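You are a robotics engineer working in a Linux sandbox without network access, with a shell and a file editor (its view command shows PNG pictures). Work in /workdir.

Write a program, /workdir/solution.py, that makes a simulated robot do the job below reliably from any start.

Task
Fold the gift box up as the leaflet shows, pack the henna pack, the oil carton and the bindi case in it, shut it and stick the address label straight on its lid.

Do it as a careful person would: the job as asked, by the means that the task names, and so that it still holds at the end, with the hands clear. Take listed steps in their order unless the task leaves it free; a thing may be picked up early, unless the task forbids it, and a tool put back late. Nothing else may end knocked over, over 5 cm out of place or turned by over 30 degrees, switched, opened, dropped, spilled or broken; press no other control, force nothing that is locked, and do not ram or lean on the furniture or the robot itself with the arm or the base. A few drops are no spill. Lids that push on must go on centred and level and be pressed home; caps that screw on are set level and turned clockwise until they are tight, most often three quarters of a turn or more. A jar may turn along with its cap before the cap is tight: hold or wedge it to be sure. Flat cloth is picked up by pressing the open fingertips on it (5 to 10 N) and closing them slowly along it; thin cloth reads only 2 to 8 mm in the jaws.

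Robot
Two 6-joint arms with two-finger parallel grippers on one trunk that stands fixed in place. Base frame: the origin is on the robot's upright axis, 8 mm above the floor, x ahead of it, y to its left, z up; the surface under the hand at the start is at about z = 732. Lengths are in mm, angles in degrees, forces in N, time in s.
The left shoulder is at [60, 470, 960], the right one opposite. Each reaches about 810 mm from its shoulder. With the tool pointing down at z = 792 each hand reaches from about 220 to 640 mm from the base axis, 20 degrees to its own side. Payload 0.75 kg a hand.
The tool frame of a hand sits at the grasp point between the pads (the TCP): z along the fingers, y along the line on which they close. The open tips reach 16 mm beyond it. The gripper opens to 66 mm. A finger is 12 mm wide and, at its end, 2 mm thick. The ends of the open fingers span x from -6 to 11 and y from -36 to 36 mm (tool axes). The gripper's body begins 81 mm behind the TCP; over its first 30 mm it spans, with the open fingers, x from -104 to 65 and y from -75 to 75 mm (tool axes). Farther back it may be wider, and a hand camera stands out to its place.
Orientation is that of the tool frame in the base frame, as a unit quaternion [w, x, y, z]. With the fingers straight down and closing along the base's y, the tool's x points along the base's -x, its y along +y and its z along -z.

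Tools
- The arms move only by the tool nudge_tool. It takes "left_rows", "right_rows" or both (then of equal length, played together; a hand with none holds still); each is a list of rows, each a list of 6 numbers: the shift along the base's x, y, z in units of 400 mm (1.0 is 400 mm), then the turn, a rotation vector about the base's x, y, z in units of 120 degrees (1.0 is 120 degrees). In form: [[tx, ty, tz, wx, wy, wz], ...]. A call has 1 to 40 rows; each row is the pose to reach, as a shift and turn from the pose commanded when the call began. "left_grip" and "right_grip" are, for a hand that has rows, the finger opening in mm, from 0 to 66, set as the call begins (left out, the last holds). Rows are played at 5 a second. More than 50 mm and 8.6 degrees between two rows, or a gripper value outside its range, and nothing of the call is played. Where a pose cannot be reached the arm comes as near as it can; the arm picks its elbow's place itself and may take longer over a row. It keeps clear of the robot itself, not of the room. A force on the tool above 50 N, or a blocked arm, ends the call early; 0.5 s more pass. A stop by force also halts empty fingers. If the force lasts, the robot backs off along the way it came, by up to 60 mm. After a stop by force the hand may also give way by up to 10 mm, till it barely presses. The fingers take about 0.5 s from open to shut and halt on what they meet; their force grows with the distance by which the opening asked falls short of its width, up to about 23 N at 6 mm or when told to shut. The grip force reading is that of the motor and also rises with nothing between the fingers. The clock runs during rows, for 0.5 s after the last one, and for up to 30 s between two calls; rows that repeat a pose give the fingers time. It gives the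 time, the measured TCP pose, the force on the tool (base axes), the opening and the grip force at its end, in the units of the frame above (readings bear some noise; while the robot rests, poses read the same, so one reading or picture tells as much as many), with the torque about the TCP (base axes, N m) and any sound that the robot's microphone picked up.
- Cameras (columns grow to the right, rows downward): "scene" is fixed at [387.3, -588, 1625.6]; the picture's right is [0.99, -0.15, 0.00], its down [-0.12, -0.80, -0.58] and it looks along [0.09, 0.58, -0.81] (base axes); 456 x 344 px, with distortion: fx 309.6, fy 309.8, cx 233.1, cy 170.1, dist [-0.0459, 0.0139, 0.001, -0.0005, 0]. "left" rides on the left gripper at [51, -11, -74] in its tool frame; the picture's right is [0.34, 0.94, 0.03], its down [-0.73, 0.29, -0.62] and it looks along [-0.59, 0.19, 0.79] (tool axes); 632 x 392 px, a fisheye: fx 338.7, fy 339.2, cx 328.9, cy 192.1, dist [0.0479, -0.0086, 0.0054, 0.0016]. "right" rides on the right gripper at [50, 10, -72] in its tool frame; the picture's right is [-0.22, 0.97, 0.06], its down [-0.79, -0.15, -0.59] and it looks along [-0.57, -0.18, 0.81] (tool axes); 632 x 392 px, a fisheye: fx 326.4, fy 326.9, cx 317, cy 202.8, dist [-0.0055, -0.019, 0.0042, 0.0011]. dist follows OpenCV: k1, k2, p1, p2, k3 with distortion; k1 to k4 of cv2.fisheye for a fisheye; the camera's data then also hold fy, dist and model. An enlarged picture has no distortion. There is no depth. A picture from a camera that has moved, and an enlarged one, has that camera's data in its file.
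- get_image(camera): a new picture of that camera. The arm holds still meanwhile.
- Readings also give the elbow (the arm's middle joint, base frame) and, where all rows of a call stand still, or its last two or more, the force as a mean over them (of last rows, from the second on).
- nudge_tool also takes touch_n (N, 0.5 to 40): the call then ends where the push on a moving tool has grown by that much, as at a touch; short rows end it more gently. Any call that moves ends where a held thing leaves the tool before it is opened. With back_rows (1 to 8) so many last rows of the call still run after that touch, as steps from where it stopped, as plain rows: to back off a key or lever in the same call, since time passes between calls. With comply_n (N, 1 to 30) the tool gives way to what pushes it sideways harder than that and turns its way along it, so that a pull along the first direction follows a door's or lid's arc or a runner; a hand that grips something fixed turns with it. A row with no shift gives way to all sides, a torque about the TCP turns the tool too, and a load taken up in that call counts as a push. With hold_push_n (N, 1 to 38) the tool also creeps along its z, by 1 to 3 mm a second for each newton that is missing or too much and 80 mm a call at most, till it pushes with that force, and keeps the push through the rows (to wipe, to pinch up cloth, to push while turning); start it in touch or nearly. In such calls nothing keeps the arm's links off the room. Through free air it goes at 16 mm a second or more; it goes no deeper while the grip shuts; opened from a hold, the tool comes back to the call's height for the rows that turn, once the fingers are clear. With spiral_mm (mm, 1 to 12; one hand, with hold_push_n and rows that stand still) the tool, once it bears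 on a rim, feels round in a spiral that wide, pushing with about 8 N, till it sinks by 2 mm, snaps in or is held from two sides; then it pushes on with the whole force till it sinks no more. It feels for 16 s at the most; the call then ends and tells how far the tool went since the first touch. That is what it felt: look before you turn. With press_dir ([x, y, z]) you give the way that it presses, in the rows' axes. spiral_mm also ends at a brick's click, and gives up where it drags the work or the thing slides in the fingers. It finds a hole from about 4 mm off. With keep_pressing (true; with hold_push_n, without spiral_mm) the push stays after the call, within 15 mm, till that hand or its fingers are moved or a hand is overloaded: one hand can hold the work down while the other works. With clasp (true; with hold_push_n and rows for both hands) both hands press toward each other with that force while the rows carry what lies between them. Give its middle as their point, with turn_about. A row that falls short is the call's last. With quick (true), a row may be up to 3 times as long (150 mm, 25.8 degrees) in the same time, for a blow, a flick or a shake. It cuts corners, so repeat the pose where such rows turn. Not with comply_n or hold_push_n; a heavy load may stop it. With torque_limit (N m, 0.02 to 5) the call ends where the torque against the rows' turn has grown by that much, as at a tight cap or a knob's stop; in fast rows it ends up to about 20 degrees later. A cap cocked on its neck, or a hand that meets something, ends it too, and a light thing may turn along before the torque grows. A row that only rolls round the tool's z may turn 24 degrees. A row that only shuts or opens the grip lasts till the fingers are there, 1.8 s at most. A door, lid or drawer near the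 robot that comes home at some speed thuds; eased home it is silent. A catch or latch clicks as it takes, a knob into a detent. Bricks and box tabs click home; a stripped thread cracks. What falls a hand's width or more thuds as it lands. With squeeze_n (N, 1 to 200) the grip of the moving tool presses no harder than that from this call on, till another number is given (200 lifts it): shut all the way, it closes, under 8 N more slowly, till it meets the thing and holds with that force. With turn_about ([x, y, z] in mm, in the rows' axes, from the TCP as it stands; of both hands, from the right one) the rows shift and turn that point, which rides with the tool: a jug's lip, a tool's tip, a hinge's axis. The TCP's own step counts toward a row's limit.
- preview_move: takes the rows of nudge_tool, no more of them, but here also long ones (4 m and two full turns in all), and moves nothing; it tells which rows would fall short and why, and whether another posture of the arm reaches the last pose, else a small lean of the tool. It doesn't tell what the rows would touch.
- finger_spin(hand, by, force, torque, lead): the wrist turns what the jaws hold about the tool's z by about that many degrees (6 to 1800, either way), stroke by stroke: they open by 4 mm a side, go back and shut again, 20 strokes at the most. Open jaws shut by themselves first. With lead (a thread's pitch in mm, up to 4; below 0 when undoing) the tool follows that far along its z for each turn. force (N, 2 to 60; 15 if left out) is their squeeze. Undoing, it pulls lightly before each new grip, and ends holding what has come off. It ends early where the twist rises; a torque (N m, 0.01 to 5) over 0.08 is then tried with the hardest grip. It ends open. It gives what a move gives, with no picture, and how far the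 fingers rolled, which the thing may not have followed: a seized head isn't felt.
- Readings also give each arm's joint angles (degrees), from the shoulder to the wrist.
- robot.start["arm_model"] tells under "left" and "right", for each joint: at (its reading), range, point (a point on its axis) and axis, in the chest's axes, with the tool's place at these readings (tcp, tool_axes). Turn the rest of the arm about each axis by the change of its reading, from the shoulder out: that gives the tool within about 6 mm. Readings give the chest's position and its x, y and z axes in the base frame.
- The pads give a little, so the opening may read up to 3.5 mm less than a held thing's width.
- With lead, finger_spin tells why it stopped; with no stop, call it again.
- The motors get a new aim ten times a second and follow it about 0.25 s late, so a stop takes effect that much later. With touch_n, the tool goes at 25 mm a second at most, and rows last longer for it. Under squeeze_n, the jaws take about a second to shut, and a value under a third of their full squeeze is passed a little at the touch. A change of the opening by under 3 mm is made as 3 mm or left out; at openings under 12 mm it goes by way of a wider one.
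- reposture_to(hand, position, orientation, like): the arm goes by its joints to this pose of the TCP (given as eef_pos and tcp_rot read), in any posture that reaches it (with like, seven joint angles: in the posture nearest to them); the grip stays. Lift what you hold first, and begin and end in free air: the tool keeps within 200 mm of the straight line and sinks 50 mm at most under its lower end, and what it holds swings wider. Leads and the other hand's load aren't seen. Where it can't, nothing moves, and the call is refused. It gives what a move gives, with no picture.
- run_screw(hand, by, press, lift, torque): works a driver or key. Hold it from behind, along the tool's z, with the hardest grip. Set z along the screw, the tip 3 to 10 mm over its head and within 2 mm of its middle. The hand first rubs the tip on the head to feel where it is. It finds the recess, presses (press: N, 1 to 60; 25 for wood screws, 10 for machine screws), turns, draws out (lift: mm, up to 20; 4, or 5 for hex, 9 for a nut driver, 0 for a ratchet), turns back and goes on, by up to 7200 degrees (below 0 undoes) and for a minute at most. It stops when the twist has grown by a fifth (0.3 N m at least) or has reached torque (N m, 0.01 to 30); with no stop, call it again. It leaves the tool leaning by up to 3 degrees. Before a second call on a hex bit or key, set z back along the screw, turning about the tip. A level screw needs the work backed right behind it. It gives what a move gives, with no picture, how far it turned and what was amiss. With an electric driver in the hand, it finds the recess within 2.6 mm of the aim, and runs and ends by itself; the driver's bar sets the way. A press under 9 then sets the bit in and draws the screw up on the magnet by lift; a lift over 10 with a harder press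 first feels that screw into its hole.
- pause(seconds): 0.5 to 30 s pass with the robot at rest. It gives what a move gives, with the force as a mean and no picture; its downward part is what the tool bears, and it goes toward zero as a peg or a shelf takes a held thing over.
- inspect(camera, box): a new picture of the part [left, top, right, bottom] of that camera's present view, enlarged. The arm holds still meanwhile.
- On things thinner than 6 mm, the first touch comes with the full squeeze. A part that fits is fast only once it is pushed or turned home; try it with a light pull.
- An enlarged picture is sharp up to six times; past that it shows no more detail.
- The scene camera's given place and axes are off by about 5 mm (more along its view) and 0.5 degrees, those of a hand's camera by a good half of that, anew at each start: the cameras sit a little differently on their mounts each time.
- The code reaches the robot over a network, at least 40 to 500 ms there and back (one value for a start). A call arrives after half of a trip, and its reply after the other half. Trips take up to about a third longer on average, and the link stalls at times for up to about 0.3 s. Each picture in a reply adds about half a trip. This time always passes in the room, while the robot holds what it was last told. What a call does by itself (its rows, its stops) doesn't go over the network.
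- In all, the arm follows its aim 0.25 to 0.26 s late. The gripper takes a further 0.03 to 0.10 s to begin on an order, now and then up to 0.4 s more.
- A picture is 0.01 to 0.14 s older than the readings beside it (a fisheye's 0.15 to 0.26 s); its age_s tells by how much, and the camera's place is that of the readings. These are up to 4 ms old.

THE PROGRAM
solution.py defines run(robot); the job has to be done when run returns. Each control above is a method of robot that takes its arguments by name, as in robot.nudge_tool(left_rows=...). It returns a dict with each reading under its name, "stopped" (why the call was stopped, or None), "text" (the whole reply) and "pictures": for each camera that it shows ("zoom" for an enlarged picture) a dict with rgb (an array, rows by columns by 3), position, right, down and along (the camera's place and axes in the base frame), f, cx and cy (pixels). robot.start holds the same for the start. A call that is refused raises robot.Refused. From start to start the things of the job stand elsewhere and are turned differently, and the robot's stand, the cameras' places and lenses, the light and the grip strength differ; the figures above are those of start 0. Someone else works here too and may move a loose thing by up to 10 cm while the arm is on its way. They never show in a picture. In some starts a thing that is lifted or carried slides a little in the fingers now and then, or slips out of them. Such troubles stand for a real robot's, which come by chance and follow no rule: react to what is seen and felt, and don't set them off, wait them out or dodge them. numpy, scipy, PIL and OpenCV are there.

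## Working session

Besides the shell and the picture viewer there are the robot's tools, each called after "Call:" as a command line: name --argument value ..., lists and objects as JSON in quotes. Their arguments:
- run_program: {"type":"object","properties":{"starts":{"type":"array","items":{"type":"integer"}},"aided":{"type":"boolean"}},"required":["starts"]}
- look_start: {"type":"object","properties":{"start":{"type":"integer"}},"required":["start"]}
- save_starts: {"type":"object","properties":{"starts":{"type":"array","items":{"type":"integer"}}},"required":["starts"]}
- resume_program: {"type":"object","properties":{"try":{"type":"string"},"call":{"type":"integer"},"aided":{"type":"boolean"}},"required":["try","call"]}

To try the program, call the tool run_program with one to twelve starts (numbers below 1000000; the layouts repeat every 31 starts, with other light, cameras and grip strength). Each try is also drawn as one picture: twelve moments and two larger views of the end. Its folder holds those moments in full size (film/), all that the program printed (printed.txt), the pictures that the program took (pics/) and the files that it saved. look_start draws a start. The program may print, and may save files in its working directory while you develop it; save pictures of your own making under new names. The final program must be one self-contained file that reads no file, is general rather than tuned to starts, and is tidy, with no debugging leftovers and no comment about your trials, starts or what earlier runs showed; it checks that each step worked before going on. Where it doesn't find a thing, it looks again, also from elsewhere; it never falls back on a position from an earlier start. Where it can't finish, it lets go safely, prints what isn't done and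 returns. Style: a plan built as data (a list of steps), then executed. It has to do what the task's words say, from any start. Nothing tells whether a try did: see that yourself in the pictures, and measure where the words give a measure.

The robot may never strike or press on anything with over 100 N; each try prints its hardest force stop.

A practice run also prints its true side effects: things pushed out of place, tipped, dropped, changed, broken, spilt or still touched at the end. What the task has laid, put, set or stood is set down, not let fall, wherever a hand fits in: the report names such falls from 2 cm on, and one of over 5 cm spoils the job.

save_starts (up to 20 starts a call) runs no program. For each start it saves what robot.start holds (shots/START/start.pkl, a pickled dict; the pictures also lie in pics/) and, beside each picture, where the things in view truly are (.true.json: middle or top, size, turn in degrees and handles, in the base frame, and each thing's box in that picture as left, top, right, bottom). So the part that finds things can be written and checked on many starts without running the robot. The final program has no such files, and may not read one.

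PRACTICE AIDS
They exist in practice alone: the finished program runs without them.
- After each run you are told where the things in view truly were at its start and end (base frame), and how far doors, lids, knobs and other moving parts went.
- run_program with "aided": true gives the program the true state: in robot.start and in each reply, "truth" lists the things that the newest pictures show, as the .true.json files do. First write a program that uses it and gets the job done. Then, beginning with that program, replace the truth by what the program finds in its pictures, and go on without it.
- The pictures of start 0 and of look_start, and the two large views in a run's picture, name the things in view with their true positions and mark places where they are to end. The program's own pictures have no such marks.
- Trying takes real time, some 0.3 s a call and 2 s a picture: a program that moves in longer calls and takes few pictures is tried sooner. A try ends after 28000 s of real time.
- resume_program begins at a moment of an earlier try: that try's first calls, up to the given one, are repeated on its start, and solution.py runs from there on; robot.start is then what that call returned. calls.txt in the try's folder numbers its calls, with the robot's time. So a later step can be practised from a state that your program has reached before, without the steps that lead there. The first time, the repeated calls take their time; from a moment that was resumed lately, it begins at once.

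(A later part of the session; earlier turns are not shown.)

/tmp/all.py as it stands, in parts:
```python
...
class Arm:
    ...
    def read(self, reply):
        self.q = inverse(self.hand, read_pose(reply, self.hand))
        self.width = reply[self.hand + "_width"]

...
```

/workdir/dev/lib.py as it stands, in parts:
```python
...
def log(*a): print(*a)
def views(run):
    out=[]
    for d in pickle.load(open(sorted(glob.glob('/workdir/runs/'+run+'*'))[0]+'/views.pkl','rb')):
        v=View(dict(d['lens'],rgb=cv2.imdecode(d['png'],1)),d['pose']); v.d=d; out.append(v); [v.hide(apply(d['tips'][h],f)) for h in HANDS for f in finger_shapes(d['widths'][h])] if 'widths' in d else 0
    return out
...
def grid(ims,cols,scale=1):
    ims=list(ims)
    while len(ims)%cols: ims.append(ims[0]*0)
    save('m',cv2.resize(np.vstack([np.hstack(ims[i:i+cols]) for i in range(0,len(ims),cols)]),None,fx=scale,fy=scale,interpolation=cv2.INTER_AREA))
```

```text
Trouble at 'raise the back wall': the right hand cannot reach along its path.
194 but size of corresponding boolean axis is 178

start 6: the program ran to its end; ended at 1257 s after 605 calls; force stops 0; side effects: bk box flap is still touched; picture: runs/082_start6/film.png
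truly, at the start (base frame, mm): gift box middle [293.0, -26.0, 736.0], turned -83.0 degrees; henna pack middle [431.0, 285.0, 751.0], turned 56.0 degrees; gift box inside top [297.0, -26.0, 737.0], turned -83.0 degrees; oil carton middle [380.0, 329.0, 753.0], turned 7.0 degrees; bindi case middle [370.0, 414.0, 752.0], turned 83.0 degrees; address label middle [292.0, -371.0, 810.0], turned -116.0 degrees; gift box back wall middle [371.0, -17.0, 736.0], turned to -0.0 degrees (shut 90.0, open 0.0); gift box right back ear middle [383.0, -123.0, 736.0], turned to 0.0 degrees (shut 90.0, open 0.0); gift box right outer wall middle [307.0, -140.0, 736.0], turned to -0.0 degrees (shut 90.0, open 0.0); gift box lid middle [446.0, -7.0, 736.0], turned to -0.0 degrees (shut 90.0, open 0.0); gift box right wall top middle [311.0, -170.0, 736.0], turned to -0.0 degrees (shut 90.0, open 0.0); gift box front wall middle [216.0, -36.0, 736.0], turned to 0.0 degrees (shut 90.0, open 0.0); gift box right lid wing middle [459.0, -102.0, 736.0], turned to 0.0 degrees (shut 90.0, open 0.0); gift box left back ear middle [356.0, 90.0, 736.0], turned to 0.0 degrees (shut 90.0, open 0.0); gift box right front ear middle [230.0, -142.0, 736.0], turned to -0.0 degrees (shut 90.0, open 0.0); gift box left outer wall middle [279.0, 88.0, 736.0], turned to -0.0 degrees (shut 90.0, open 0.0)
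truly, at the end (base frame, mm): gift box middle [348.0, -136.0, 736.0], turned -74.0 degrees; gift box inside top [351.0, -135.0, 737.0], turned -74.0 degrees; oil carton middle [367.0, -174.0, 748.0], turned -74.0 degrees; bindi case middle [331.0, -95.0, 746.0], turned 16.0 degrees; address label middle [292.0, -371.0, 810.0], turned -116.0 degrees; gift box tuck flap middle [300.0, -149.0, 860.0], turned to -0.3 degrees (shut 90.0, open 0.0); gift box right lid wing middle [385.0, -225.0, 821.0], turned to -10.0 degrees (shut 90.0, open 0.0); gift box lid middle [357.0, -133.0, 818.0], turned to 54.3 degrees (shut 90.0, open 0.0); gift box right wall top middle [371.0, -218.0, 789.0], turned to 94.9 degrees (shut 90.0, open 0.0); gift box right inner wall middle [370.0, -214.0, 763.0], turned to 84.3 degrees (shut 90.0, open 0.0); gift box right outer wall middle [372.0, -221.0, 763.0], turned to 89.5 degrees (shut 90.0, open 0.0); gift box right front ear middle [342.0, -226.0, 761.0], turned to 89.4 degrees (shut 90.0, open 0.0); gift box front wall middle [298.0, -150.0, 762.0], turned to 89.5 degrees (shut 90.0, open 0.0); gift box back wall middle [397.0, -122.0, 763.0], turned to 90.5 degrees (shut 90.0, open 0.0); gift box left lid wing middle [331.0, -41.0, 819.0], turned to -2.4 degrees (shut 90.0, open 0.0); gift box left wall top middle [324.0, -54.0, 789.0], turned to 92.3 degrees (shut 90.0, open 0.0)
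truly, parts that move: gift box back wall turns from 90 (shut) to 0 (open) degrees: -0 at the start, -0 to 110 on the way, 90.5 at the end; gift box right back ear turns from 90 (shut) to 0 (open) degrees: 0 at the start, -1.1 to 153.2 on the way, 89.4 at the end; gift box right outer wall turns from 90 (shut) to 0 (open) degrees: -0 at the start, -0.2 to 90.9 on the way, 89.5 at the end; gift box lid turns from 90 (shut) to 0 (open) degrees: -0 at the start, -1.9 to 89.5 on the way, 54.3 at the end; gift box right wall top turns from 90 (shut) to 0 (open) degrees: -0 at the start, -0 to 98.2 on the way, 94.9 at the end; gift box front wall turns from 90 (shut) to 0 (open) degrees: 0 at the start, 0 to 135.9 on the way, 89.5 at the end; gift box right lid wing turns from 90 (shut) to 0 (open) degrees: 0 at the start, -10 to 0 on the way, -10 at the end; gift box left back ear turns from 90 (shut) to 0 (open) degrees: 0 at the start, -3.9 to 151.3 on the way, 89.4 at the end
Trouble at 'pack the bindi case': the fingers missed the bindi case.
FAILED 19 the box does not look as it should

start 7: the program ran to its end; ended at 1460 s after 611 calls; force stops 0; side effects: none; picture: runs/082_start7/film.png
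truly, at the start (base frame, mm): gift box middle [372.0, -31.0, 738.0], turned -73.0 degrees; henna pack middle [600.0, 404.0, 753.0], turned 4.0 degrees; gift box inside top [376.0, -30.0, 739.0], turned -73.0 degrees; oil carton middle [557.0, 333.0, 755.0], turned -29.0 degrees; bindi case middle [582.0, 258.0, 752.0], turned 45.0 degrees; address label middle [297.0, -369.0, 811.0], turned -123.0 degrees; gift box front wall middle [298.0, -54.0, 738.0], turned to 0.0 degrees (shut 90.0, open 0.0); gift box right front ear middle [330.0, -156.0, 738.0], turned to -0.0 degrees (shut 90.0, open 0.0); gift box right outer wall middle [406.0, -141.0, 738.0], turned to -0.0 degrees (shut 90.0, open 0.0); gift box back wall middle [447.0, -8.0, 738.0], turned to -0.0 degrees (shut 90.0, open 0.0); gift box right wall top middle [415.0, -170.0, 738.0], turned to -0.0 degrees (shut 90.0, open 0.0); gift box left front ear middle [267.0, 48.0, 738.0], turned to -0.0 degrees (shut 90.0, open 0.0); gift box right back ear middle [477.0, -111.0, 738.0], turned to 0.0 degrees (shut 90.0, open 0.0); gift box left outer wall middle [338.0, 79.0, 738.0], turned to -0.0 degrees (shut 90.0, open 0.0); gift box right inner wall middle [423.0, -197.0, 738.0], turned to -0.0 degrees (shut 90.0, open 0.0); gift box left back ear middle [414.0, 94.0, 738.0], turned to 0.0 degrees (shut 90.0, open 0.0)
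truly, at the end (base frame, mm): gift box middle [398.0, 28.0, 738.0], turned -87.0 degrees; address label middle [400.0, 25.0, 790.0], turned -86.0 degrees; label feeder middle [334.0, -393.0, 774.0], turned -123.0 degrees; gift box left wall top middle [394.0, 113.0, 791.0], turned to 84.7 degrees (shut 90.0, open 0.0); gift box left outer wall middle [393.0, 116.0, 764.0], turned to 89.5 degrees (shut 90.0, open 0.0); gift box left inner wall middle [394.0, 109.0, 766.0], turned to 94.5 degrees (shut 90.0, open 0.0); gift box left lid wing middle [395.0, 105.0, 769.0], turned to 88.8 degrees (shut 90.0, open 0.0); gift board middle [583.0, 331.0, 740.0], turned -14.0 degrees; gift box right wall top middle [403.0, -57.0, 791.0], turned to 88.3 degrees (shut 90.0, open 0.0); gift box right front ear middle [374.0, -58.0, 763.0], turned to 89.6 degrees (shut 90.0, open 0.0); gift box right outer wall middle [403.0, -60.0, 764.0], turned to 89.5 degrees (shut 90.0, open 0.0); gift box right inner wall middle [403.0, -53.0, 765.0], turned to 90.9 degrees (shut 90.0, open 0.0); gift box right lid wing middle [403.0, -49.0, 769.0], turned to 88.8 degrees (shut 90.0, open 0.0); gift box lid middle [399.0, 28.0, 788.0], turned to 91.5 degrees (shut 90.0, open 0.0); gift box front wall middle [347.0, 25.0, 764.0], turned to 89.3 degrees (shut 90.0, open 0.0); gift box tuck flap middle [350.0, 25.0, 763.0], turned to 88.0 degrees (shut 90.0, open 0.0)
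truly, parts that move: gift box front wall turns from 90 (shut) to 0 (open) degrees: 0 at the start, 0 to 136.6 on the way, 89.3 at the end; gift box right front ear turns from 90 (shut) to 0 (open) degrees: -0 at the start, -4.2 to 160.8 on the way, 89.6 at the end; gift box right outer wall turns from 90 (shut) to 0 (open) degrees: -0 at the start, -1.1 to 91.2 on the way, 89.5 at the end; gift box back wall turns from 90 (shut) to 0 (open) degrees: -0 at the start, -0 to 109.5 on the way, 91.1 at the end; gift box right wall top turns from 90 (shut) to 0 (open) degrees: -0 at the start, -0.5 to 98.9 on the way, 88.3 at the end; gift box left front ear turns from 90 (shut) to 0 (open) degrees: -0 at the start, -4.2 to 155.5 on the way, 89.4 at the end; gift box right back ear turns from 90 (shut) to 0 (open) degrees: 0 at the start, -5.8 to 149.7 on the way, 89.4 at the end; gift box left outer wall turns from 90 (shut) to 0 (open) degrees: -0 at the start, -0 to 90.5 on the way, 89.5 at the end
OK

start 8: the program ran to its end; ended at 1407 s after 670 calls; force stops 0; side effects: none; picture: runs/082_start8/film.png
truly, at the start (base frame, mm): gift box middle [335.0, 2.0, 751.0], turned -88.0 degrees; henna pack middle [397.0, 277.0, 766.0], turned -52.0 degrees; gift box inside top [339.0, 2.0, 752.0], turned -88.0 degrees; oil carton middle [489.0, 335.0, 768.0], turned 27.0 degrees; bindi case middle [554.0, 380.0, 765.0], turned 37.0 degrees; address label middle [341.0, -351.0, 825.0], turned -93.0 degrees; gift board middle [484.0, 343.0, 753.0], turned 132.0 degrees; gift box right outer wall middle [339.0, -113.0, 751.0], turned to -0.0 degrees (shut 90.0, open 0.0); gift box right wall top middle [340.0, -143.0, 751.0], turned to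 -0.0 degrees (shut 90.0, open 0.0); gift box right back ear middle [415.0, -103.0, 751.0], turned to 0.0 degrees (shut 90.0, open 0.0); gift box right front ear middle [262.0, -108.0, 751.0], turned to -0.0 degrees (shut 90.0, open 0.0); gift box right inner wall middle [341.0, -172.0, 751.0], turned to -0.0 degrees (shut 90.0, open 0.0); gift box back wall middle [413.0, 4.0, 751.0], turned to -0.0 degrees (shut 90.0, open 0.0); gift box front wall middle [257.0, -1.0, 751.0], turned to 0.0 degrees (shut 90.0, open 0.0); gift box right lid wing middle [493.0, -90.0, 751.0], turned to 0.0 degrees (shut 90.0, open 0.0); gift box lid middle [489.0, 7.0, 751.0], turned to -0.0 degrees (shut 90.0, open 0.0)
truly, at the end (base frame, mm): gift box middle [369.0, 27.0, 751.0], turned -92.0 degrees; address label middle [372.0, 27.0, 804.0], turned -93.0 degrees; gift box lid middle [370.0, 27.0, 802.0], turned to 91.5 degrees (shut 90.0, open 0.0); gift box front wall middle [317.0, 29.0, 777.0], turned to 89.3 degrees (shut 90.0, open 0.0); gift box tuck flap middle [321.0, 29.0, 776.0], turned to 88.0 degrees (shut 90.0, open 0.0); gift box right wall top middle [366.0, -58.0, 804.0], turned to 84.2 degrees (shut 90.0, open 0.0); gift box left wall top middle [372.0, 113.0, 804.0], turned to 83.7 degrees (shut 90.0, open 0.0); gift box right lid wing middle [367.0, -50.0, 782.0], turned to 88.8 degrees (shut 90.0, open 0.0); gift box right front ear middle [337.0, -57.0, 776.0], turned to 89.5 degrees (shut 90.0, open 0.0); gift box right inner wall middle [367.0, -54.0, 779.0], turned to 95.0 degrees (shut 90.0, open 0.0); gift box left lid wing middle [373.0, 105.0, 782.0], turned to 88.8 degrees (shut 90.0, open 0.0); gift box right outer wall middle [366.0, -61.0,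 778.0], turned to 89.5 degrees (shut 90.0, open 0.0); gift box left inner wall middle [372.0, 109.0, 779.0], turned to 95.5 degrees (shut 90.0, open 0.0); gift box back wall middle [420.0, 26.0, 778.0], turned to 91.2 degrees (shut 90.0, open 0.0); gift box left outer wall middle [372.0, 116.0, 778.0], turned to 89.5 degrees (shut 90.0, open 0.0); label feeder middle [385.0, -353.0, 787.0], turned -93.0 degrees
truly, parts that move: gift box right outer wall turns from 90 (shut) to 0 (open) degrees: -0 at the start, -0.1 to 91.4 on the way, 89.5 at the end; gift box right wall top turns from 90 (shut) to 0 (open) degrees: -0 at the start, -0.6 to 98.7 on the way, 84.2 at the end; gift box right back ear turns from 90 (shut) to 0 (open) degrees: 0 at the start, -5.8 to 150.1 on the way, 89.4 at the end; gift box right front ear turns from 90 (shut) to 0 (open) degrees: -0 at the start, -5.3 to 160.6 on the way, 89.5 at the end; gift box right inner wall turns from 90 (shut) to 0 (open) degrees: -0 at the start, -0 to 110.5 on the way, 95 at the end; gift box back wall turns from 90 (shut) to 0 (open) degrees: -0 at the start, -0 to 110.5 on the way, 91.2 at the end; gift box front wall turns from 90 (shut) to 0 (open) degrees: 0 at the start, 0 to 137.2 on the way, 89.3 at the end; gift box right lid wing turns from 90 (shut) to 0 (open) degrees: 0 at the start, -21.8 to 145.9 on the way, 88.8 at the end
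FAILED 26 its check failed

start 10: the program ran to its end; ended at 1363 s after 648 calls; force stops 0; side effects: none; picture: runs/082_start10/film.png
truly, at the start (base frame, mm): gift box middle [300.0, -40.0, 746.0], turned -97.0 degrees; henna pack middle [500.0, 186.0, 762.0], turned -12.0 degrees; gift box inside top [304.0, -41.0, 748.0], turned -97.0 degrees; oil carton middle [502.0, 261.0, 764.0], turned -129.0 degrees; bindi case middle [542.0, 363.0, 761.0], turned 74.0 degrees; address label middle [340.0, -368.0, 820.0], turned -106.0 degrees; gift box left inner wall middle [320.0, 132.0, 746.0], turned to -0.0 degrees (shut 90.0, open 0.0); gift box left wall top middle [317.0, 104.0, 746.0], turned to -0.0 degrees (shut 90.0, open 0.0); gift box left outer wall middle [313.0, 74.0, 746.0], turned to -0.0 degrees (shut 90.0, open 0.0); gift box left back ear middle [389.0, 57.0, 746.0], turned to 0.0 degrees (shut 90.0, open 0.0); gift board middle [522.0, 283.0, 749.0], turned 163.0 degrees; gift box left front ear middle [237.0, 75.0, 746.0], turned to -0.0 degrees (shut 90.0, open 0.0); gift box right outer wall middle [287.0, -154.0, 746.0], turned to -0.0 degrees (shut 90.0, open 0.0); gift box right front ear middle [212.0, -138.0, 746.0], turned to -0.0 degrees (shut 90.0, open 0.0); gift box left lid wing middle [465.0, 37.0, 746.0], turned to 0.0 degrees (shut 90.0, open 0.0); gift box right wall top middle [284.0, -184.0, 746.0], turned to -0.0 degrees (shut 90.0, open 0.0)
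truly, at the end (base frame, mm): gift box middle [386.0, 1.0, 746.0], turned -90.0 degrees; address label middle [388.0, 1.0, 799.0], turned -91.0 degrees; label feeder middle [382.0, -380.0, 782.0], turned -106.0 degrees; gift board middle [522.0, 283.0, 749.0], turned 163.0 degrees; gift box left wall top middle [386.0, 86.0, 799.0], turned to 94.8 degrees (shut 90.0, open 0.0); gift box right wall top middle [385.0, -84.0, 800.0], turned to 83.6 degrees (shut 90.0, open 0.0); gift box left outer wall middle [386.0, 89.0, 773.0], turned to 89.5 degrees (shut 90.0, open 0.0); gift box right outer wall middle [385.0, -88.0, 773.0], turned to 89.5 degrees (shut 90.0, open 0.0); gift box right front ear middle [355.0, -84.0, 772.0], turned to 89.4 degrees (shut 90.0, open 0.0); gift box left inner wall middle [386.0, 82.0, 773.0], turned to 84.4 degrees (shut 90.0, open 0.0); gift box left lid wing middle [387.0, 78.0, 778.0], turned to 88.8 degrees (shut 90.0, open 0.0); gift box right inner wall middle [385.0, -81.0, 774.0], turned to 95.6 degrees (shut 90.0, open 0.0); gift box right lid wing middle [386.0, -77.0, 778.0], turned to 88.8 degrees (shut 90.0, open 0.0); gift box lid middle [386.0, 1.0, 797.0], turned to 91.5 degrees (shut 90.0, open 0.0); gift box front wall middle [334.0, 1.0, 772.0], turned to 89.3 degrees (shut 90.0, open 0.0)
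truly, parts that move: gift box left inner wall turns from 90 (shut) to 0 (open) degrees: -0 at the start, -0 to 112.4 on the way, 84.4 at the end; gift box left wall top turns from 90 (shut) to 0 (open) degrees: -0 at the start, -0.6 to 99.2 on the way, 94.8 at the end; gift box left outer wall turns from 90 (shut) to 0 (open) degrees: -0 at the start, -0.3 to 90.5 on the way, 89.5 at the end; gift box left back ear turns from 90 (shut) to 0 (open) degrees: 0 at the start, -5.7 to 149.3 on the way, 89.4 at the end; gift box left front ear turns from 90 (shut) to 0 (open) degrees: -0 at the start, -5.9 to 162.5 on the way, 89.4 at the end; gift box right outer wall turns from 90 (shut) to 0 (open) degrees: -0 at the start, -0.3 to 91.7 on the way, 89.5 at the end; gift box right front ear turns from 90 (shut) to 0 (open) degrees: -0 at the start, -5.9 to 153.8 on the way, 89.4 at the end; gift box left lid wing turns from 90 (shut) to 0 (open) degrees: 0 at the start, -21.4 to 147.5 on the way, 88.8 at the end
OK

start 11: the program ran to its end; ended at 1297 s after 644 calls; force stops 0; side effects: none; picture: runs/082_start11/film.png
truly, at the start (base frame, mm): gift box middle [373.0, 26.0, 741.0], turned -101.0 degrees; henna pack middle [505.0, 242.0, 756.0], turned -20.0 degrees; gift box inside top [377.0, 25.0, 743.0], turned -101.0 degrees; oil carton middle [501.0, 334.0, 759.0], turned 65.0 degrees; bindi case middle [537.0, 418.0, 755.0], turned -166.0 degrees; address label middle [471.0, -363.0, 815.0], turned -122.0 degrees; gift box right front ear middle [277.0, -65.0, 741.0], turned to -0.0 degrees (shut 90.0, open 0.0); gift box right outer wall middle [351.0, -87.0, 741.0], turned to -0.0 degrees (shut 90.0, open 0.0); gift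 box right wall top middle [345.0, -116.0, 741.0], turned to -0.0 degrees (shut 90.0, open 0.0); gift box left inner wall middle [406.0, 196.0, 741.0], turned to -0.0 degrees (shut 90.0, open 0.0); gift box front wall middle [297.0, 41.0, 741.0], turned to 0.0 degrees (shut 90.0, open 0.0); gift box right inner wall middle [339.0, -145.0, 741.0], turned to 0.0 degrees (shut 90.0, open 0.0); gift board middle [514.0, 336.0, 744.0], turned 170.0 degrees; gift box left wall top middle [401.0, 168.0, 741.0], turned to -0.0 degrees (shut 90.0, open 0.0); gift box right back ear middle [427.0, -94.0, 741.0], turned to 0.0 degrees (shut 90.0, open 0.0); gift box left front ear middle [318.0, 146.0, 741.0], turned to -0.0 degrees (shut 90.0, open 0.0)
truly, at the end (base frame, mm): gift box middle [375.0, 5.0, 741.0], turned -91.0 degrees; henna pack middle [409.0, 2.0, 751.0], turned -91.0 degrees; gift box inside top [379.0, 5.0, 743.0], turned -91.0 degrees; oil carton middle [373.0, -32.0, 754.0], turned 88.0 degrees; bindi case middle [360.0, 43.0, 751.0], turned -2.0 degrees; address label middle [471.0, -363.0, 815.0], turned -122.0 degrees; gift box right lid wing middle [427.0, -92.0, 845.0], turned to 0.0 degrees (shut 90.0, open 0.0); gift box left lid wing middle [435.0, 99.0, 845.0], turned to -12.8 degrees (shut 90.0, open 0.0); gift box left wall top middle [376.0, 90.0, 795.0], turned to 80.6 degrees (shut 90.0, open 0.0); gift box right wall top middle [373.0, -80.0, 795.0], turned to 81.8 degrees (shut 90.0, open 0.0); gift box left outer wall middle [376.0, 93.0, 768.0], turned to 89.5 degrees (shut 90.0, open 0.0); gift box right outer wall middle [373.0, -84.0, 768.0], turned to 89.5 degrees (shut 90.0, open 0.0); gift box left front ear middle [347.0,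 90.0, 766.0], turned to 89.4 degrees (shut 90.0, open 0.0); gift box right front ear middle [344.0, -80.0, 766.0], turned to 89.4 degrees (shut 90.0, open 0.0); gift box left inner wall middle [376.0, 86.0, 770.0], turned to 98.5 degrees (shut 90.0, open 0.0); gift box right inner wall middle [373.0, -77.0, 769.0], turned to 97.3 degrees (shut 90.0, open 0.0)
truly, parts that move: gift box right front ear turns from 90 (shut) to 0 (open) degrees: -0 at the start, -5.9 to 157.8 on the way, 89.4 at the end; gift box right outer wall turns from 90 (shut) to 0 (open) degrees: -0 at the start, -0 to 91.3 on the way, 89.5 at the end; gift box right wall top turns from 90 (shut) to 0 (open) degrees: -0 at the start, -0 to 99 on the way, 81.8 at the end; gift box left inner wall turns from 90 (shut) to 0 (open) degrees: -0 at the start, -0 to 111 on the way, 98.5 at the end; gift box front wall turns from 90 (shut) to 0 (open) degrees: 0 at the start, 0 to 137.5 on the way, 89.6 at the end; gift box right inner wall turns from 90 (shut) to 0 (open) degrees: 0 at the start, 0 to 110.8 on the way, 97.3 at the end; gift box left wall top turns from 90 (shut) to 0 (open) degrees: -0 at the start, -0.6 to 98.6 on the way, 80.6 at the end; gift box right back ear turns from 90 (shut) to 0 (open) degrees: 0 at the start, -1.1 to 153.5 on the way, 89.4 at the end
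FAILED 19 its check failed

start 15: the program ran to its end; ended at 1122 s after 563 calls; force stops 0; side effects: bk bindis is still touched; picture: runs/082_start15/film.png
truly, at the start (base frame, mm): gift box middle [342.0, -157.0, 739.0], turned -71.0 degrees; henna pack middle [603.0, 229.0, 754.0], turned -87.0 degrees; gift box inside top [346.0, -155.0, 741.0], turned -71.0 degrees; oil carton middle [532.0, 176.0, 758.0], turned -164.0 degrees; bindi case middle [452.0, 160.0, 754.0], turned -164.0 degrees; address label middle [273.0, -430.0, 813.0], turned -88.0 degrees; gift box left inner wall middle [284.0, 7.0, 739.0], turned to -0.0 degrees (shut 90.0, open 0.0); gift box right outer wall middle [380.0, -265.0, 739.0], turned to -0.0 degrees (shut 90.0, open 0.0); gift box left wall top middle [294.0, -20.0, 739.0], turned to -0.0 degrees (shut 90.0, open 0.0); gift box left back ear middle [379.0, -30.0, 739.0], turned to 0.0 degrees (shut 90.0, open 0.0); gift box right wall top middle [390.0, -293.0, 739.0], turned to -0.0 degrees (shut 90.0, open 0.0); gift box right front ear middle [305.0, -283.0, 739.0], turned to -0.0 degrees (shut 90.0, open 0.0); gift box right back ear middle [450.0, -232.0, 739.0], turned to 0.0 degrees (shut 90.0, open 0.0); gift box front wall middle [269.0, -182.0, 739.0], turned to 0.0 degrees (shut 90.0, open 0.0); gift box back wall middle [416.0, -131.0, 739.0], turned to -0.0 degrees (shut 90.0, open 0.0); gift box left outer wall middle [304.0, -48.0, 739.0], turned to -0.0 degrees (shut 90.0, open 0.0)
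truly, at the end (base frame, mm): gift box middle [377.0, 11.0, 739.0], turned -91.0 degrees; henna pack middle [409.0, 10.0, 749.0], turned -88.0 degrees; gift box inside top [381.0, 11.0, 741.0], turned -91.0 degrees; oil carton middle [374.0, -22.0, 753.0], turned 86.0 degrees; bindi case middle [350.0, 184.0, 836.0], turned 0.0 degrees; address label middle [273.0, -430.0, 813.0], turned -88.0 degrees; gift box left wall top middle [378.0, 96.0, 793.0], turned to 83.0 degrees (shut 90.0, open 0.0); gift box left lid wing middle [432.0, 106.0, 843.0], turned to -9.1 degrees (shut 90.0, open 0.0); gift box left front ear middle [349.0, 97.0, 765.0], turned to 89.4 degrees (shut 90.0, open 0.0); gift box left outer wall middle [378.0, 100.0, 766.0], turned to 89.5 degrees (shut 90.0, open 0.0); gift box left inner wall middle [378.0, 92.0, 767.0], turned to 96.1 degrees (shut 90.0, open 0.0); gift box lid middle [427.0, 10.0, 842.0], turned to 2.5 degrees (shut 90.0, open 0.0); gift box front wall middle [325.0, 12.0, 766.0], turned to 89.5 degrees (shut 90.0, open 0.0); gift box tuck flap middle [425.0, 10.0, 915.0], turned to 0.1 degrees (shut 90.0, open 0.0); label feeder middle [316.0, -429.0, 775.0], turned -88.0 degrees; gift box right lid wing middle [426.0, -86.0, 843.0], turned to -0.2 degrees (shut 90.0, open 0.0)
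truly, parts that move: gift box left inner wall turns from 90 (shut) to 0 (open) degrees: -0 at the start, -0 to 112.4 on the way, 96.1 at the end; gift box right outer wall turns from 90 (shut) to 0 (open) degrees: -0 at the start, -0 to 90.7 on the way, 89.5 at the end; gift box left wall top turns from 90 (shut) to 0 (open) degrees: -0 at the start, -0.5 to 99.2 on the way, 83 at the end; gift box left back ear turns from 90 (shut) to 0 (open) degrees: 0 at the start, -3 to 152.9 on the way, 89.4 at the end; gift box right wall top turns from 90 (shut) to 0 (open) degrees: -0 at the start, -0 to 98.4 on the way, 85.3 at the end; gift box right front ear turns from 90 (shut) to 0 (open) degrees: -0 at the start, -3.8 to 152.6 on the way, 89.4 at the end; gift box right back ear turns from 90 (shut) to 0 (open) degrees: 0 at the start, -1.2 to 151.5 on the way, 89.4 at the end; gift box front wall turns from 90 (shut) to 0 (open) degrees: 0 at the start, 0 to 136.4 on the way, 89.5 at the end
173 but size of corresponding boolean axis is 181

start 16: the program ran to its end; ended at 907 s after 468 calls; force stops 0; side effects: bk bindis is still touched; picture: runs/082_start16/film.png
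truly, at the start (base frame, mm): gift box middle [318.0, -61.0, 746.0], turned -90.0 degrees; henna pack middle [462.0, 166.0, 761.0], turned 98.0 degrees; gift box inside top [322.0, -61.0, 747.0], turned -90.0 degrees; oil carton middle [521.0, 161.0, 763.0], turned 115.0 degrees; bindi case middle [604.0, 165.0, 761.0], turned 171.0 degrees; address label middle [292.0, -421.0, 819.0], turned -111.0 degrees; gift box right outer wall middle [318.0, -176.0, 746.0], turned to -0.0 degrees (shut 90.0, open 0.0); gift box right wall top middle [318.0, -206.0, 746.0], turned to -0.0 degrees (shut 90.0, open 0.0); gift box right front ear middle [242.0, -168.0, 746.0], turned to -0.0 degrees (shut 90.0, open 0.0); gift box right back ear middle [395.0, -168.0, 746.0], turned to 0.0 degrees (shut 90.0, open 0.0); gift box right inner wall middle [318.0, -235.0, 746.0], turned to -0.0 degrees (shut 90.0, open 0.0); gift box left wall top middle [318.0, 84.0, 746.0], turned to -0.0 degrees (shut 90.0, open 0.0); gift box left inner wall middle [318.0, 113.0, 746.0], turned to -0.0 degrees (shut 90.0, open 0.0); gift box left outer wall middle [318.0, 54.0, 746.0], turned to -0.0 degrees (shut 90.0, open 0.0); gift box left front ear middle [241.0, 46.0, 746.0], turned to -0.0 degrees (shut 90.0, open 0.0); gift box front wall middle [240.0, -61.0, 746.0], turned to 0.0 degrees (shut 90.0, open 0.0)
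truly, at the end (base frame, mm): gift box middle [372.0, -20.0, 746.0], turned -97.0 degrees; henna pack middle [395.0, -23.0, 756.0], turned 84.0 degrees; gift box inside top [376.0, -21.0, 747.0], turned -97.0 degrees; oil carton middle [363.0, -53.0, 758.0], turned 84.0 degrees; bindi case middle [369.0, 169.0, 853.0], turned 172.0 degrees; address label middle [292.0, -421.0, 819.0], turned -111.0 degrees; gift box left wall top middle [383.0, 64.0, 799.0], turned to 82.1 degrees (shut 90.0, open 0.0); gift box left lid wing middle [437.0, 68.0, 849.0], turned to -7.9 degrees (shut 90.0, open 0.0); gift box left outer wall middle [383.0, 68.0, 772.0], turned to 89.5 degrees (shut 90.0, open 0.0); gift box left inner wall middle [382.0, 61.0, 774.0], turned to 97.0 degrees (shut 90.0, open 0.0); label feeder middle [333.0, -436.0, 782.0], turned -111.0 degrees; gift box right lid wing middle [410.0, -122.0, 849.0], turned to -0.1 degrees (shut 90.0, open 0.0); gift board middle [532.0, 160.0, 748.0], turned 85.0 degrees; gift box lid middle [422.0, -27.0, 849.0], turned to 2.8 degrees (shut 90.0, open 0.0); gift box front wall middle [321.0, -14.0, 772.0], turned to 89.5 degrees (shut 90.0, open 0.0); gift box tuck flap middle [420.0, -26.0, 921.0], turned to -0.1 degrees (shut 90.0, open 0.0)
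truly, parts that move: gift box right outer wall turns from 90 (shut) to 0 (open) degrees: -0 at the start, -0 to 91.3 on the way, 89.5 at the end; gift box right wall top turns from 90 (shut) to 0 (open) degrees: -0 at the start, -0.2 to 98.3 on the way, 85.4 at the end; gift box right front ear turns from 90 (shut) to 0 (open) degrees: -0 at the start, -6.1 to 157.3 on the way, 89.4 at the end; gift box right back ear turns from 90 (shut) to 0 (open) degrees: 0 at the start, -1.1 to 152.4 on the way, 89.4 at the end; gift box right inner wall turns from 90 (shut) to 0 (open) degrees: -0 at the start, -0 to 113.7 on the way, 93.8 at the end; gift box left wall top turns from 90 (shut) to 0 (open) degrees: -0 at the start, -0.6 to 98.4 on the way, 82.1 at the end; gift box left inner wall turns from 90 (shut) to 0 (open) degrees: -0 at the start, -0 to 112.6 on the way, 97 at the end; gift box left outer wall turns from 90 (shut) to 0 (open) degrees: -0 at the start, -0 to 90.5 on the way, 89.5 at the end
188 but size of corresponding boolean axis is 189
```

```bash
cd /workdir && ./S 082; cat src/37_track.py; ./V 082_start6 19 19 170 | head -70
```

```text
== 082_start0 s24 call 592 t 1219 cpu 53
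CHECK FAILED make room to fold
CHECK FAILED shut the lid
FAILED 24 Traceback (most recent call last):
== 082_start3 s17 call 383 t 880 cpu 36
CHECK FAILED make room to fold
IndexError: boolean index did not match indexed array along axis 0; size of axis is 192 but size of corresponding boolean axis is 190
== 082_start5 s19 call 470 t 961 cpu 41
CHECK FAILED raise the back wall
IndexError: boolean index did not match indexed array along axis 0; size of axis is 194 but size of corresponding boolean axis is 178
== 082_start6 s19 call 462 t 968 cpu 41
CHECK FAILED raise the front wall
CHECK FAILED pack the bindi case
FAILED 19 Traceback (most recent call last):
== 082_start7 s27 call 608 t 1452 cpu 54
== 082_start8 s26 call 640 t 1337 cpu 56
CHECK FAILED raise the front wall
CHECK FAILED raise the front wall
CHECK FAILED stick the label on the lid
FAILED 26 Traceback (most recent call last):
== 082_start10 s27 call 645 t 1357 cpu 57
== 082_start11 s19 call 441 t 904 cpu 38
CHECK FAILED pack the bindi case
CHECK FAILED pack the bindi case
CHECK FAILED pack the bindi case
CHECK FAILED pack the bindi case
FAILED 19 Traceback (most recent call last):
== 082_start15 s19 call 449 t 902 cpu 40
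CHECK FAILED make room to fold
CHECK FAILED pack the bindi case
IndexError: boolean index did not match indexed array along axis 0; size of axis is 173 but size of corresponding boolean axis is 181
== 082_start16 s19 call 441 t 853 cpu 39
IndexError: boolean index did not match indexed array along axis 0; size of axis is 188 but size of corresponding boolean axis is 189
17:06


def within(polygon, points):
    """Which points lie inside a flat polygon."""
    a = np.asarray(polygon, float)
    b, x, y = np.roll(a, -1, 0), points[:, :1], points[:, 1:2]
    crossings = ((a[:, 1] > y) != (b[:, 1] > y)) & (x < a[:, 0] + (y - a[:, 1]) * (b[:, 0] - a[:, 0]) / (b[:, 1] - a[:, 1] + 1e-9))
    return crossings.sum(1) % 2 == 1


class Edges:
    """Those points on the panels' rims at which a view should show pink card ending."""

    RIMS = [edge_points(outline, 5, 4) for *_, outline in PANELS.values()]
    PANEL = np.concatenate([np.full(len(points), i) for i, (points, _) in enumerate(RIMS)])
    POINTS, OUTWARD = (np.vstack(column) for column in zip(*RIMS))
    CUT = ~within(OUTLINE, POINTS + OUTWARD) | ((np.abs(np.abs(POINTS[:, 0]) - 53.3) < 1.1) & (np.abs(POINTS[:, 1]) > 88))
    CLEAR = 0.022

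    def __init__(self, view, box, angles):
        self.view = view
        poses = [compose(box, pose) for pose in panel_poses(angles).values()]
        eyes = np.array([apply(invert(pose), view.pose[0]) for pose in poses])
        sight = unit(eyes[self.PANEL] - self.POINTS)
        self.points, self.use = self.POINTS + CARD * UP * (sight[:, 2:] > 0), slice(None)
        points, outward, _ = self.placed(box, angles)
        hidden, backed = np.abs(sight[:, 2]) < 0.15, np.zeros(len(points), bool)
        for i, (pose, eye, (*_, outline)) in enumerate(zip(poses, eyes, PANELS.values())):
            for reach in (-1.5, 3.5):
                ray = apply(invert(pose), points + reach * outward) - eye
                share = (CARD * (eye[2] > 0) - eye[2]) / (ray[:, 2] + 1e-9)
                hit = within(outline, eye + share[:, None] * ray) & (share > 0) & (self.PANEL != i)
                hidden |= hit & ((1 - share) * np.linalg.norm(ray, axis=1) > 1)
                backed |= hit & (reach > 0)
        cut_face = self.CUT & (np.sum(sight * self.OUTWARD, 1) > 0.3)
        self.use = np.flatnonzero(~hidden & (cut_face | ~backed) & (apply(invert(view.pose), points)[:, 2] > 20))

    def placed(self, box, angles):
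        positions, rotations = (np.array(column)[self.PANEL[self.use]] for column in zip(*panel_poses(angles).values()))
        points, outward, tangents = (np.einsum("nij,nj->ni", box[1] @ rotations, v[self.use])
                                     for v in (self.points, self.OUTWARD, np.cross(UP, self.OUTWARD)))
        return points + apply(box, positions), outward, tangents

    def evidence(self, box, angles):
        """For each point: up to 1 where its edge shows, down to -1 where it is missing, 0 where the robot hides it."""
        if not len(self.use):
            return np.zeros(0)
        fading = self.view.fading(*self.view.rims(*self.placed(box, angles)), np.arange(-2.0, 3)).max(1)
        return np.nan_to_num(np.clip((fading / self.CLEAR - 1) / 0.6, -1, 1))


def agreement(views, box, angles):
    return np.concatenate([Edges(view, box, angles).evidence(box, angles) for view in views])


def search_box(views, box, angles):
    """Rough place of a box that has been pushed aside."""
    shifts = np.array(list(itertools.product(range(-120, 121, 6), range(-120, 121, 6), (0,))))
    images, found = [view.pinkness() for view in views], []
    for turn in range(-30, 31, 5):
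        turned, scores = (box[0], rz(turn) @ box[1]), np.zeros(len(shifts))
        for view, image in zip(views, images):
            points, outward, _ = Edges(view, turned, angles).placed(turned, angles)
            inner, outer = (sample(image, view.project((points + d * outward)[::2] + shifts[:, None])) for d in (-5, 5))
            scores += np.nan_to_num(np.clip(inner - outer, -0.1, 0.1)).sum(1)
        found.append((scores.max(), scores.argmax(), turn))
    _, best, turn = max(found)
    return box[0] + shifts[best], rz(turn) @ box[1]


def refine_box(views, box, angles, free, reaches=(12, 8, 5, 3, 3)):
    """Fit the box's place and the angles of the free panels to the nearest edges."""
    def state(x):
        return (box[0] + vec(*x[:2], 0), rz(x[2]) @ box[1]), dict(angles, **{name: angles.get(name, 0) + d for name, d in zip(free, x[3:])})

    x = np.zeros(3 + len(free))
    for reach in reaches:
        matches, offsets = [], np.arange(-reach - 1, reach + 1.01, 0.5)
        for view in views:
            edges = Edges(view, *state(x))
            if len(edges.use):
                pixels, across = view.rims(*edges.placed(*state(x)))
                shift, strength = strongest(np.sqrt(np.nan_to_num(view.fading(pixels, across, offsets))), offsets, reach)
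                found = strength ** 2 > Edges.CLEAR
                edges.use = edges.use[found]
                matches.append((edges, (pixels + across * shift[:, None])[found], across[found]))

        def misfit(x):
            rows = [np.sum((edges.view.project(edges.placed(*state(x))[0]) - target) * across, 1) for edges, target, across in matches]
            return np.concatenate(rows + [x / 8])

        x = least_squares(misfit, x, loss="cauchy", f_scale=max(0.8, reach / 5), max_nfev=6).x
    return state(x)


def track_box(views, box, angles, ranges):
    """The box's place and its panels' angles, of which those named may lie anywhere in their ranges."""
    for _ in range(2):
        box, angles = refine_box(views, box, angles, [], (12, 7, 4))
        for name, (low, high) in ranges.items():
            best = max(sweep(low, high, 5), key=lambda a: agreement(views, box, dict(angles, **{name: a})).sum() - abs(a - angles.get(name, 0)) / 40)
            angles = dict(angles, **{name: best})
    refined = refine_box(views, box, angles, list(ranges), (5, 3, 3))
    return refined if agreement(views, *refined).sum() > agreement(views, box, angles).sum() - 20 else (box, angles)
#### 19 pack the bindi case
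  place [375.     0.   735.77] 0 cost 0 now 4
#463 R [-15 -270 150] e[0.4 -0.2 1.7] F[5 2 -2] w66 |  
  match bindi case [0.97 0.64 0.42 0.36] [370.87 418.86 751.71] [48.99 39.98 15.88]
  found bindi case err [ 0.4 -0.5 -1.6] -0.1 [-1.  -0.  -1.1]
#480 L [7 420 90] e[0.3 -1.1 0.9] F[4 -2 -2] w66 |  
#481 L [7 420 53] e[-1.2 -0.7 -1.9] F[1 -0 2] w66 |  
  hover [ 0.45 -1.22 -0.  ] 0.8072289156626506
#483 L [7 420 43] e[-1.7 -0.5 -1.7] F[1 -0 3] w61 |  
#484 L [7 420 13] e[-1.3 -0.4 -0.7] F[1 0 2] w61 |  
#485 L [7 420 13] e[-1.7 0.3 -1.9] F[2 -1 5] w39 |  
#486 L [7 420 93] e[2.1 -0.2 1.1] F[-0 0 -3] w39 |  
#487 L [-30 185 100] e[-0.4 1.6 -1.5] F[-3 4 1] w39 |  
  watch 88 -> 87 of 88
#489 L [-19 34 49] e[-1.5 -0.5 -0.2] F[0 -1 2] w39 |  
#490 L [-13 38 14] e[-1.4 0.4 -1.8] F[-4 6 2] w39 | box[373,-5,736] 
#491 L [-13 38 14] e[-0.9 -0.8 -1.6] F[2 -4 -0] w45 |  
#492 L [-19 34 49] e[1.3 0.1 -2.1] F[1 -1 -3] w45 | box[374,-5,736] y0 
#493 L [-30 185 100] e[-1.6 0 -1 ] F[3 -4 -1] w45 |  
  seen [379.  -0.] 1.0 err [-0.8 -0.2] -0.0 Lw 0/-13 Lt 90/80 Li 90/99 Rt 90/84 Ri 90/95
  packed bindi case [0. 0. 0.]
CHECK FAILED pack the bindi case
  place [375.     0.   735.77] 0 cost 0 now 3
#502 R [-15 -270 150] e[0.7 1 1.1] F[5 2 -1] w66 |  
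  match bindi case [ 0.11  0.04 -0.07 -0.14] [343.86 544.05 751.77] [46.85 39.   16.  ]
  match bindi case [ 0.11  0.04 -0.07 -0.14] [343.86 544.05 751.77] [46.85 39.   16.  ]
  match bindi case [0.49 0.64 0.25 0.28] [364.65  35.99 743.78] [41.5  50.24 16.02]
  found bindi case err [ 0.4 -2.4 -3.5] -89.6 [-8.5 10.2 -1. ]
#533 L [-13 37 180] e[2.1 -0.1 -1.2] F[-3 4 -1] w66 |  
#534 L [-13 37 45] e[22.2 -3.4 26.8] F[2 2 21] w65 | box[399,-5,779] t58 B=83 lid=74 flap=14 Lt=81 Li=98 Lw=-12 
  hover [0. 0. 0.] 0.0
  match bindi case [0.61 0.51 0.4  0.21] [369.37  36.93 751.74] [45.96 34.18 15.95]
  found bindi case err [-3.  -3.4  4.5] -0.1 [-4.  -5.8 -1.1]
#542 L [-9 37 130] e[1.1 0 0.6] F[-5 6 -0] w66 | box[373,-13,736] y-5 t0 F=89 B=90 lid=40 Lw=-13 
#543 L [-9 37 53] e[0.2 -0.4 4.8] F[-0 -2 9] w66 | box[394,-16,736] y-9 lid=90 Lo=89 Lt=90 Li=89 Lw=-30 
  hover [ 6.    2.14 -0.  ] 0.18055555555555555
  match bindi case [0.6  0.69 0.12 0.21] [392.9   32.53 743.81] [49.68 40.74 16.09]
  found bindi case err [ 0.7 -1.1 -3.5] -0.8 [-0.3  0.7 -0.9]
#551 L [-5 50 220] e[1.7 -0 -0.4] F[-6 7 -1] w66 | box[389,-12,736] y-6 lid=48 Lo=90 Lt=92 Li=88 Lw=-14 Rt=95 Rw=-9 
#552 L [15 33 180] e[1.5 0 -0.7] F[-3 6 -1] w66 |  
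#553 L [15 33 47] e[-0.8 -2.6 11.8] F[-3 5 14] w65 | box[391,-14,736] y-5 lid=89 Lo=89 Li=87 Lw=-28 
  hover [0.47 2.28 0.  ] 0.02666666666666667
  match bindi case [ 0.01 -0.07 -0.02 -0.1 ] [291.27 370.57 751.77] [47.85 39.   16.  ]
  match bindi case [ 0.01 -0.07 -0.02 -0.1 ] [291.27 370.57 751.77] [47.85 39.   16.  ]
  match bindi case [0.61 0.53 0.38 0.53] [380.95  35.44 751.76] [46.15 38.88 15.99]
  found bindi case err [-4.3  0.6  4.5] -0.4 [-3.8 -1.1 -1. ]
#584 L [15 33 37] e[1.9 2.1 -1.3] F[6 -7 -1] w60 | box[352,-129,736] y13 lid=51 Lo=90 Lw=-8 Ri=84 Rw=-10 
#585 L [15 33 7] e[2.1 2.9 1.1] F[1 -0 2] w60 | box[349,-135,736] y15 Lw=1 
#586 L [15 33 7] e[-2.4 3.4 -4.7] F[-0 1 0] w0 | box[348,-135,736] y16 Lw=-2 
TROUBLE Traceback (most recent call last):
<run_path>.Failed: the fingers missed the bindi case
#587 L [12 36 5] e[-1.2 2.1 -2.7] F[5 -8 -2] w0 |  
#588 L [12 36 6] e[-1.3 2.1 -1.8] F[4 -6 -3] w20 |  
#589 L [12 31 47] e[1.1 1.6 -2.1] F[1 -1 -2] w20 |  
#590 R [-15 -270 154] e[-0.7 0.8 0.7] F[3 0 -2] w66 |  
#591 R [-15 -271 155] e[0.1 1.2 0.4] F[3 2 -2] w66 |  
#592 R [-22 -290 190] e[-1.2 0 0.4] F[-0 0 -4] w66 |  
  seen [379.  -0.] 1.0 err [ 23.4 131.4] -15.6 lid 3/54 Rw 0/-10 Rt 90/95 Ri 90/84
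FAILED 19 Traceback (most recent call last):
<run_path>.Failed: the box does not look as it should
  snap 1 failed box[348, -136, 736] y16 t0 F=90 B=90 lid=54 Lfe=89? Lbe=89? Lo=90? Lt=92? Li=87? Lw=-2? Rfe=89 Rbe=89 Ro=90 Rt=95 Ri=84 Rw=-10
END box[348, -136, 736] y16 t0 F=90 B=90 lid=54 Lfe=89? Lbe=89? Lo=90? Lt=92? Li=87? Lw=-2? Rfe=89 Rbe=89 Ro=90 Rt=95 Ri=84 Rw=-10
```

```bash
cd /workdir && cat src/38_things.py; grep -h "packed" runs/082*/log.txt | sort | cut -c1-70 | paste - - ; cat > /tmp/t2.py <<'E'
exec(open('/workdir/dev/lib.py').read())
import re
ims=[]
for n in (6,11,15,7):
    d='082_start%d'%n; V=views(d); cp={m[0]:int(m[1]) for m in re.findall(r'checkpoint (s\d+) call (\d+)',open('runs/'+d+'/log.txt').read())}
    vs=[v for v in V if v.d['call']>cp['s19']]
    k=[i for i,v in enumerate(vs) if v.d['cam']=='right'][2]
    ims+= [v.rgb[::-1,::-1] for v in vs[k-1:k+2]]
grid(ims,3)
E
grep -n "def grid" -A6 dev/lib.py; python3 /tmp/t2.py
```

```text
# ---------------------------------------------------------------- the gifts, their board and the label

HENNA, OIL, BINDI, BOARD, LABEL = "henna pack", "oil carton", "bindi case", "gift board", "address label"
FEEDER_HEIGHT, BOARD_RIM = 75.0, 7.0
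USUAL_SIZES = {HENNA: vec(124, 29, 17), OIL: vec(69, 23, 22), BINDI: vec(48, 39, 16), BOARD: vec(226, 145, 8), LABEL: vec(78, 55, 0.2)}
CORNERS = np.array(list(itertools.product((-0.5, 0.5), repeat=3)))


@functools.lru_cache(maxsize=40)
def shade(view, name):
    """An image that is higher on a thing than around it; NaN on the robot."""
    levels = np.log(view.smooth() + 12)
    if name != LABEL:
        levels = cv2.morphologyEx(levels, cv2.MORPH_OPEN, np.ones((5, 5)))
    red, blue = levels[..., 0] - levels[..., 1], levels[..., 2] - levels[..., 1]
    image = {HENNA: np.clip(2 * np.minimum(0.02 - red, -0.1 - blue), 0, 0.3),
             BINDI: np.clip(red - 0.35, 0, 0.3),
             OIL: np.clip(np.minimum(-0.45 - blue, 0.9 - 3 * np.abs(red - 0.22)), 0, 0.3),
             BOARD: 0.5 * levels[..., 2] - levels[..., 0], LABEL: 0.25 * levels[..., 2]}[name]
    image = cv2.morphologyEx(image, cv2.MORPH_CLOSE, np.ones((5, 5)))
    return np.where(view.fingers | (view.dark() & (name == BOARD)), np.nan, image)


def tinted(view, name):
    """An image that is 1 where a gift's colour shows against pink card, even in shade."""
    red, green, blue = np.moveaxis(np.log(view.smooth() + 12), -1, 0)
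    r, b = red - green, blue - green
    found = {HENNA: (r < 0.15) & (b < -0.2) & (b > -0.75), OIL: (r > 0.05) & (r < 0.6) & (b < -0.75),
             BINDI: (r > 0.8) & (b > -0.02) & (red > 4.5)}
    return (found[name] & ~view.fingers).astype(np.float32)


class Block:
    """A thing with square corners: its pose, with x along its longest side, and its size."""

    def __init__(self, name, pose, size):
        self.name, self.pose, self.size = name, pose, size

    @property
    def corners(self):
        return apply(self.pose, CORNERS * self.size)

    def changed(self, x):
        """Shifted, turned and grown in its own axes; it grows upward from where it rests."""
        return Block(self.name, compose(self.pose, (x[:3] + x[8] / 2 * UP, matrix_of(x[3:6]))), self.size + x[6:])

    def outline(self, view):
        """Points on its outline in a view, as blends of its corners, and the outward normals there."""
        pixels = view.project(self.corners)
        hull = cv2.convexHull(pixels.astype(np.float32), returnPoints=False)[:, 0]
        blends, normals = [], []
        for i, j in zip(hull, np.roll(hull, -1)):
            side = pixels[j] - pixels[i]
            for share in np.linspace(0, 1, int(np.clip(np.linalg.norm(side) / 5, 2, 24)) + 1)[1:-1]:
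                blends.append(np.eye(8)[i] * (1 - share) + np.eye(8)[j] * share)
                normals.append(unit(vec(side[1], -side[0])))
        return np.reshape(blends, (-1, 8)), np.reshape(normals, (-1, 2))


def search_block(views, name, size, bottom, near, radius):
    """The likeliest place of a thing that rests at a height."""
    outline = both_halves([(-size[0] / 2, size[1] / 2), (size[0] / 2, size[1] / 2)])
    top, rotation = search_outline([(view, shade(view, name)) for view in views], outline, bottom + size[2],
                                   range(-90, 90, 5), 2 + size[1] / 75, 1.3, near, radius)
    return Block(name, (top - size[2] / 2 * UP, rotation), size)


def fit_block(views, guess, spread, reaches=(18, 12, 8, 5, 4)):
    """Fit a thing to its outline in the views; gives it and, for each view, the share of the outline that agrees."""
    x, spread = np.zeros(9), vec(*spread)
    for reach in reaches:
        matches, block = [], guess.changed(x * spread)
        for view in views:
            blends, normals = block.outline(view)
            pixels = view.project(blends @ block.corners)
            shift, strength = steepest_drop(shade(view, guess.name), pixels, normals, reach)
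            found = strength > 0.008
            matches.append((view, blends[found], (pixels + normals * shift[:, None])[found], normals[found], len(found)))

        def misses(x):
            corners = guess.changed(x * spread).corners
            return [np.sum((view.project(blends @ corners) - target) * normals, 1) for view, blends, target, normals, _ in matches]

        x = least_squares(lambda x: np.concatenate(misses(x) + [x] * 4), x, loss="cauchy", f_scale=max(1, reach / 4), max_nfev=8).x
    return guess.changed(x * spread), vec(*(np.sum(np.abs(miss) < 2.5) / match[-1] for miss, match in zip(misses(x), matches)))


def match_block(views, name, table, near):
    """A thing near a place, if two views bear it out. A gift may also lie off its board, or on its side."""
    size, board = USUAL_SIZES[name], USUAL_SIZES[BOARD][2]
    ways = {BOARD: [(size, 0)], LABEL: [(size, FEEDER_HEIGHT)]}.get(name, itertools.product((size, size[[0, 2, 1]]), (board, 0)))
    spread = (8, 8, 2, 0.01, 0.01, 8, 0.5, 0.5, 0.01) if name == LABEL else (6, 6, 0.01, 0.01, 0.01, 8, *(size * (0.05, 0.04, 0.02)))
    found = []
    for rank, (size, bottom) in enumerate(ways):
        block, shares = fit_block(views, search_block(views, name, size, table + bottom, near, 110), spread)
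        found.append((np.sort(shares)[-2:].mean() - 0.08 * rank, block))
    share, block = max(found, key=lambda entry: entry[0])
    log('  match', name, np.array([f[0] for f in found]), block.pose[0], block.size)  # DEV
    return block if share > 0.55 else None
    return Step(f"pack the {name}", lambda: job.pack(name, slot), lamb	    return Step(f"pack the {name}", lambda: job.pack(name, slot), lamb
    return Step(f"pack the {name}", lambda: job.pack(name, slot), lamb	    return Step(f"pack the {name}", lambda: job.pack(name, slot), lamb
    return Step(f"pack the {name}", lambda: job.pack(name, slot), lamb	    return Step(f"pack the {name}", lambda: job.pack(name, slot), lamb
  File "solution.py", line 1565, in packed	  packed bindi case [0. 0. 0.]
  packed bindi case [0. 0. 0.]	  packed bindi case [0. 0. 0.]
  packed bindi case [0. 0. 0.]	  packed bindi case [0. 0. 0.]
  packed bindi case [0. 0. 0.]	  packed bindi case [0.05 0.91 0.22]
  packed bindi case [0.1  0.27 0.29]	  packed bindi case [0.12 0.58 0.22]
  packed bindi case [0.23 0.77 0.29]	  packed henna pack [0.25 0.76 1.26]
  packed henna pack [0.28 0.3  1.13]	  packed henna pack [0.56 0.76 1.19]
  packed henna pack [0.62 0.64 1.22]	  packed henna pack [0.65 0.76 1.14]
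  packed henna pack [0.82 0.62 1.13]	  packed henna pack [0.83 0.61 1.29]
  packed henna pack [0.84 0.8  1.3 ]	  packed henna pack [0.88 0.74 1.16]
  packed oil carton [0.31 0.19 0.14]	  packed oil carton [0.36 0.45 0.3 ]
  packed oil carton [0.42 0.57 1.  ]	  packed oil carton [0.45 0.41 0.92]
  packed oil carton [0.6  0.44 0.79]	  packed oil carton [0.84 0.62 1.19]
  packed oil carton [0.9  0.49 0.85]	  packed oil carton [0.93 0.59 1.11]
  packed oil carton [1.07 0.52 0.94]	
46:def grid(ims,cols,scale=1):
47-    ims=list(ims)
48-    while len(ims)%cols: ims.append(ims[0]*0)
49-    save('m',cv2.resize(np.vstack([np.hstack(ims[i:i+cols]) for i in range(0,len(ims),cols)]),None,fx=scale,fy=scale,interpolation=cv2.INTER_AREA))
```

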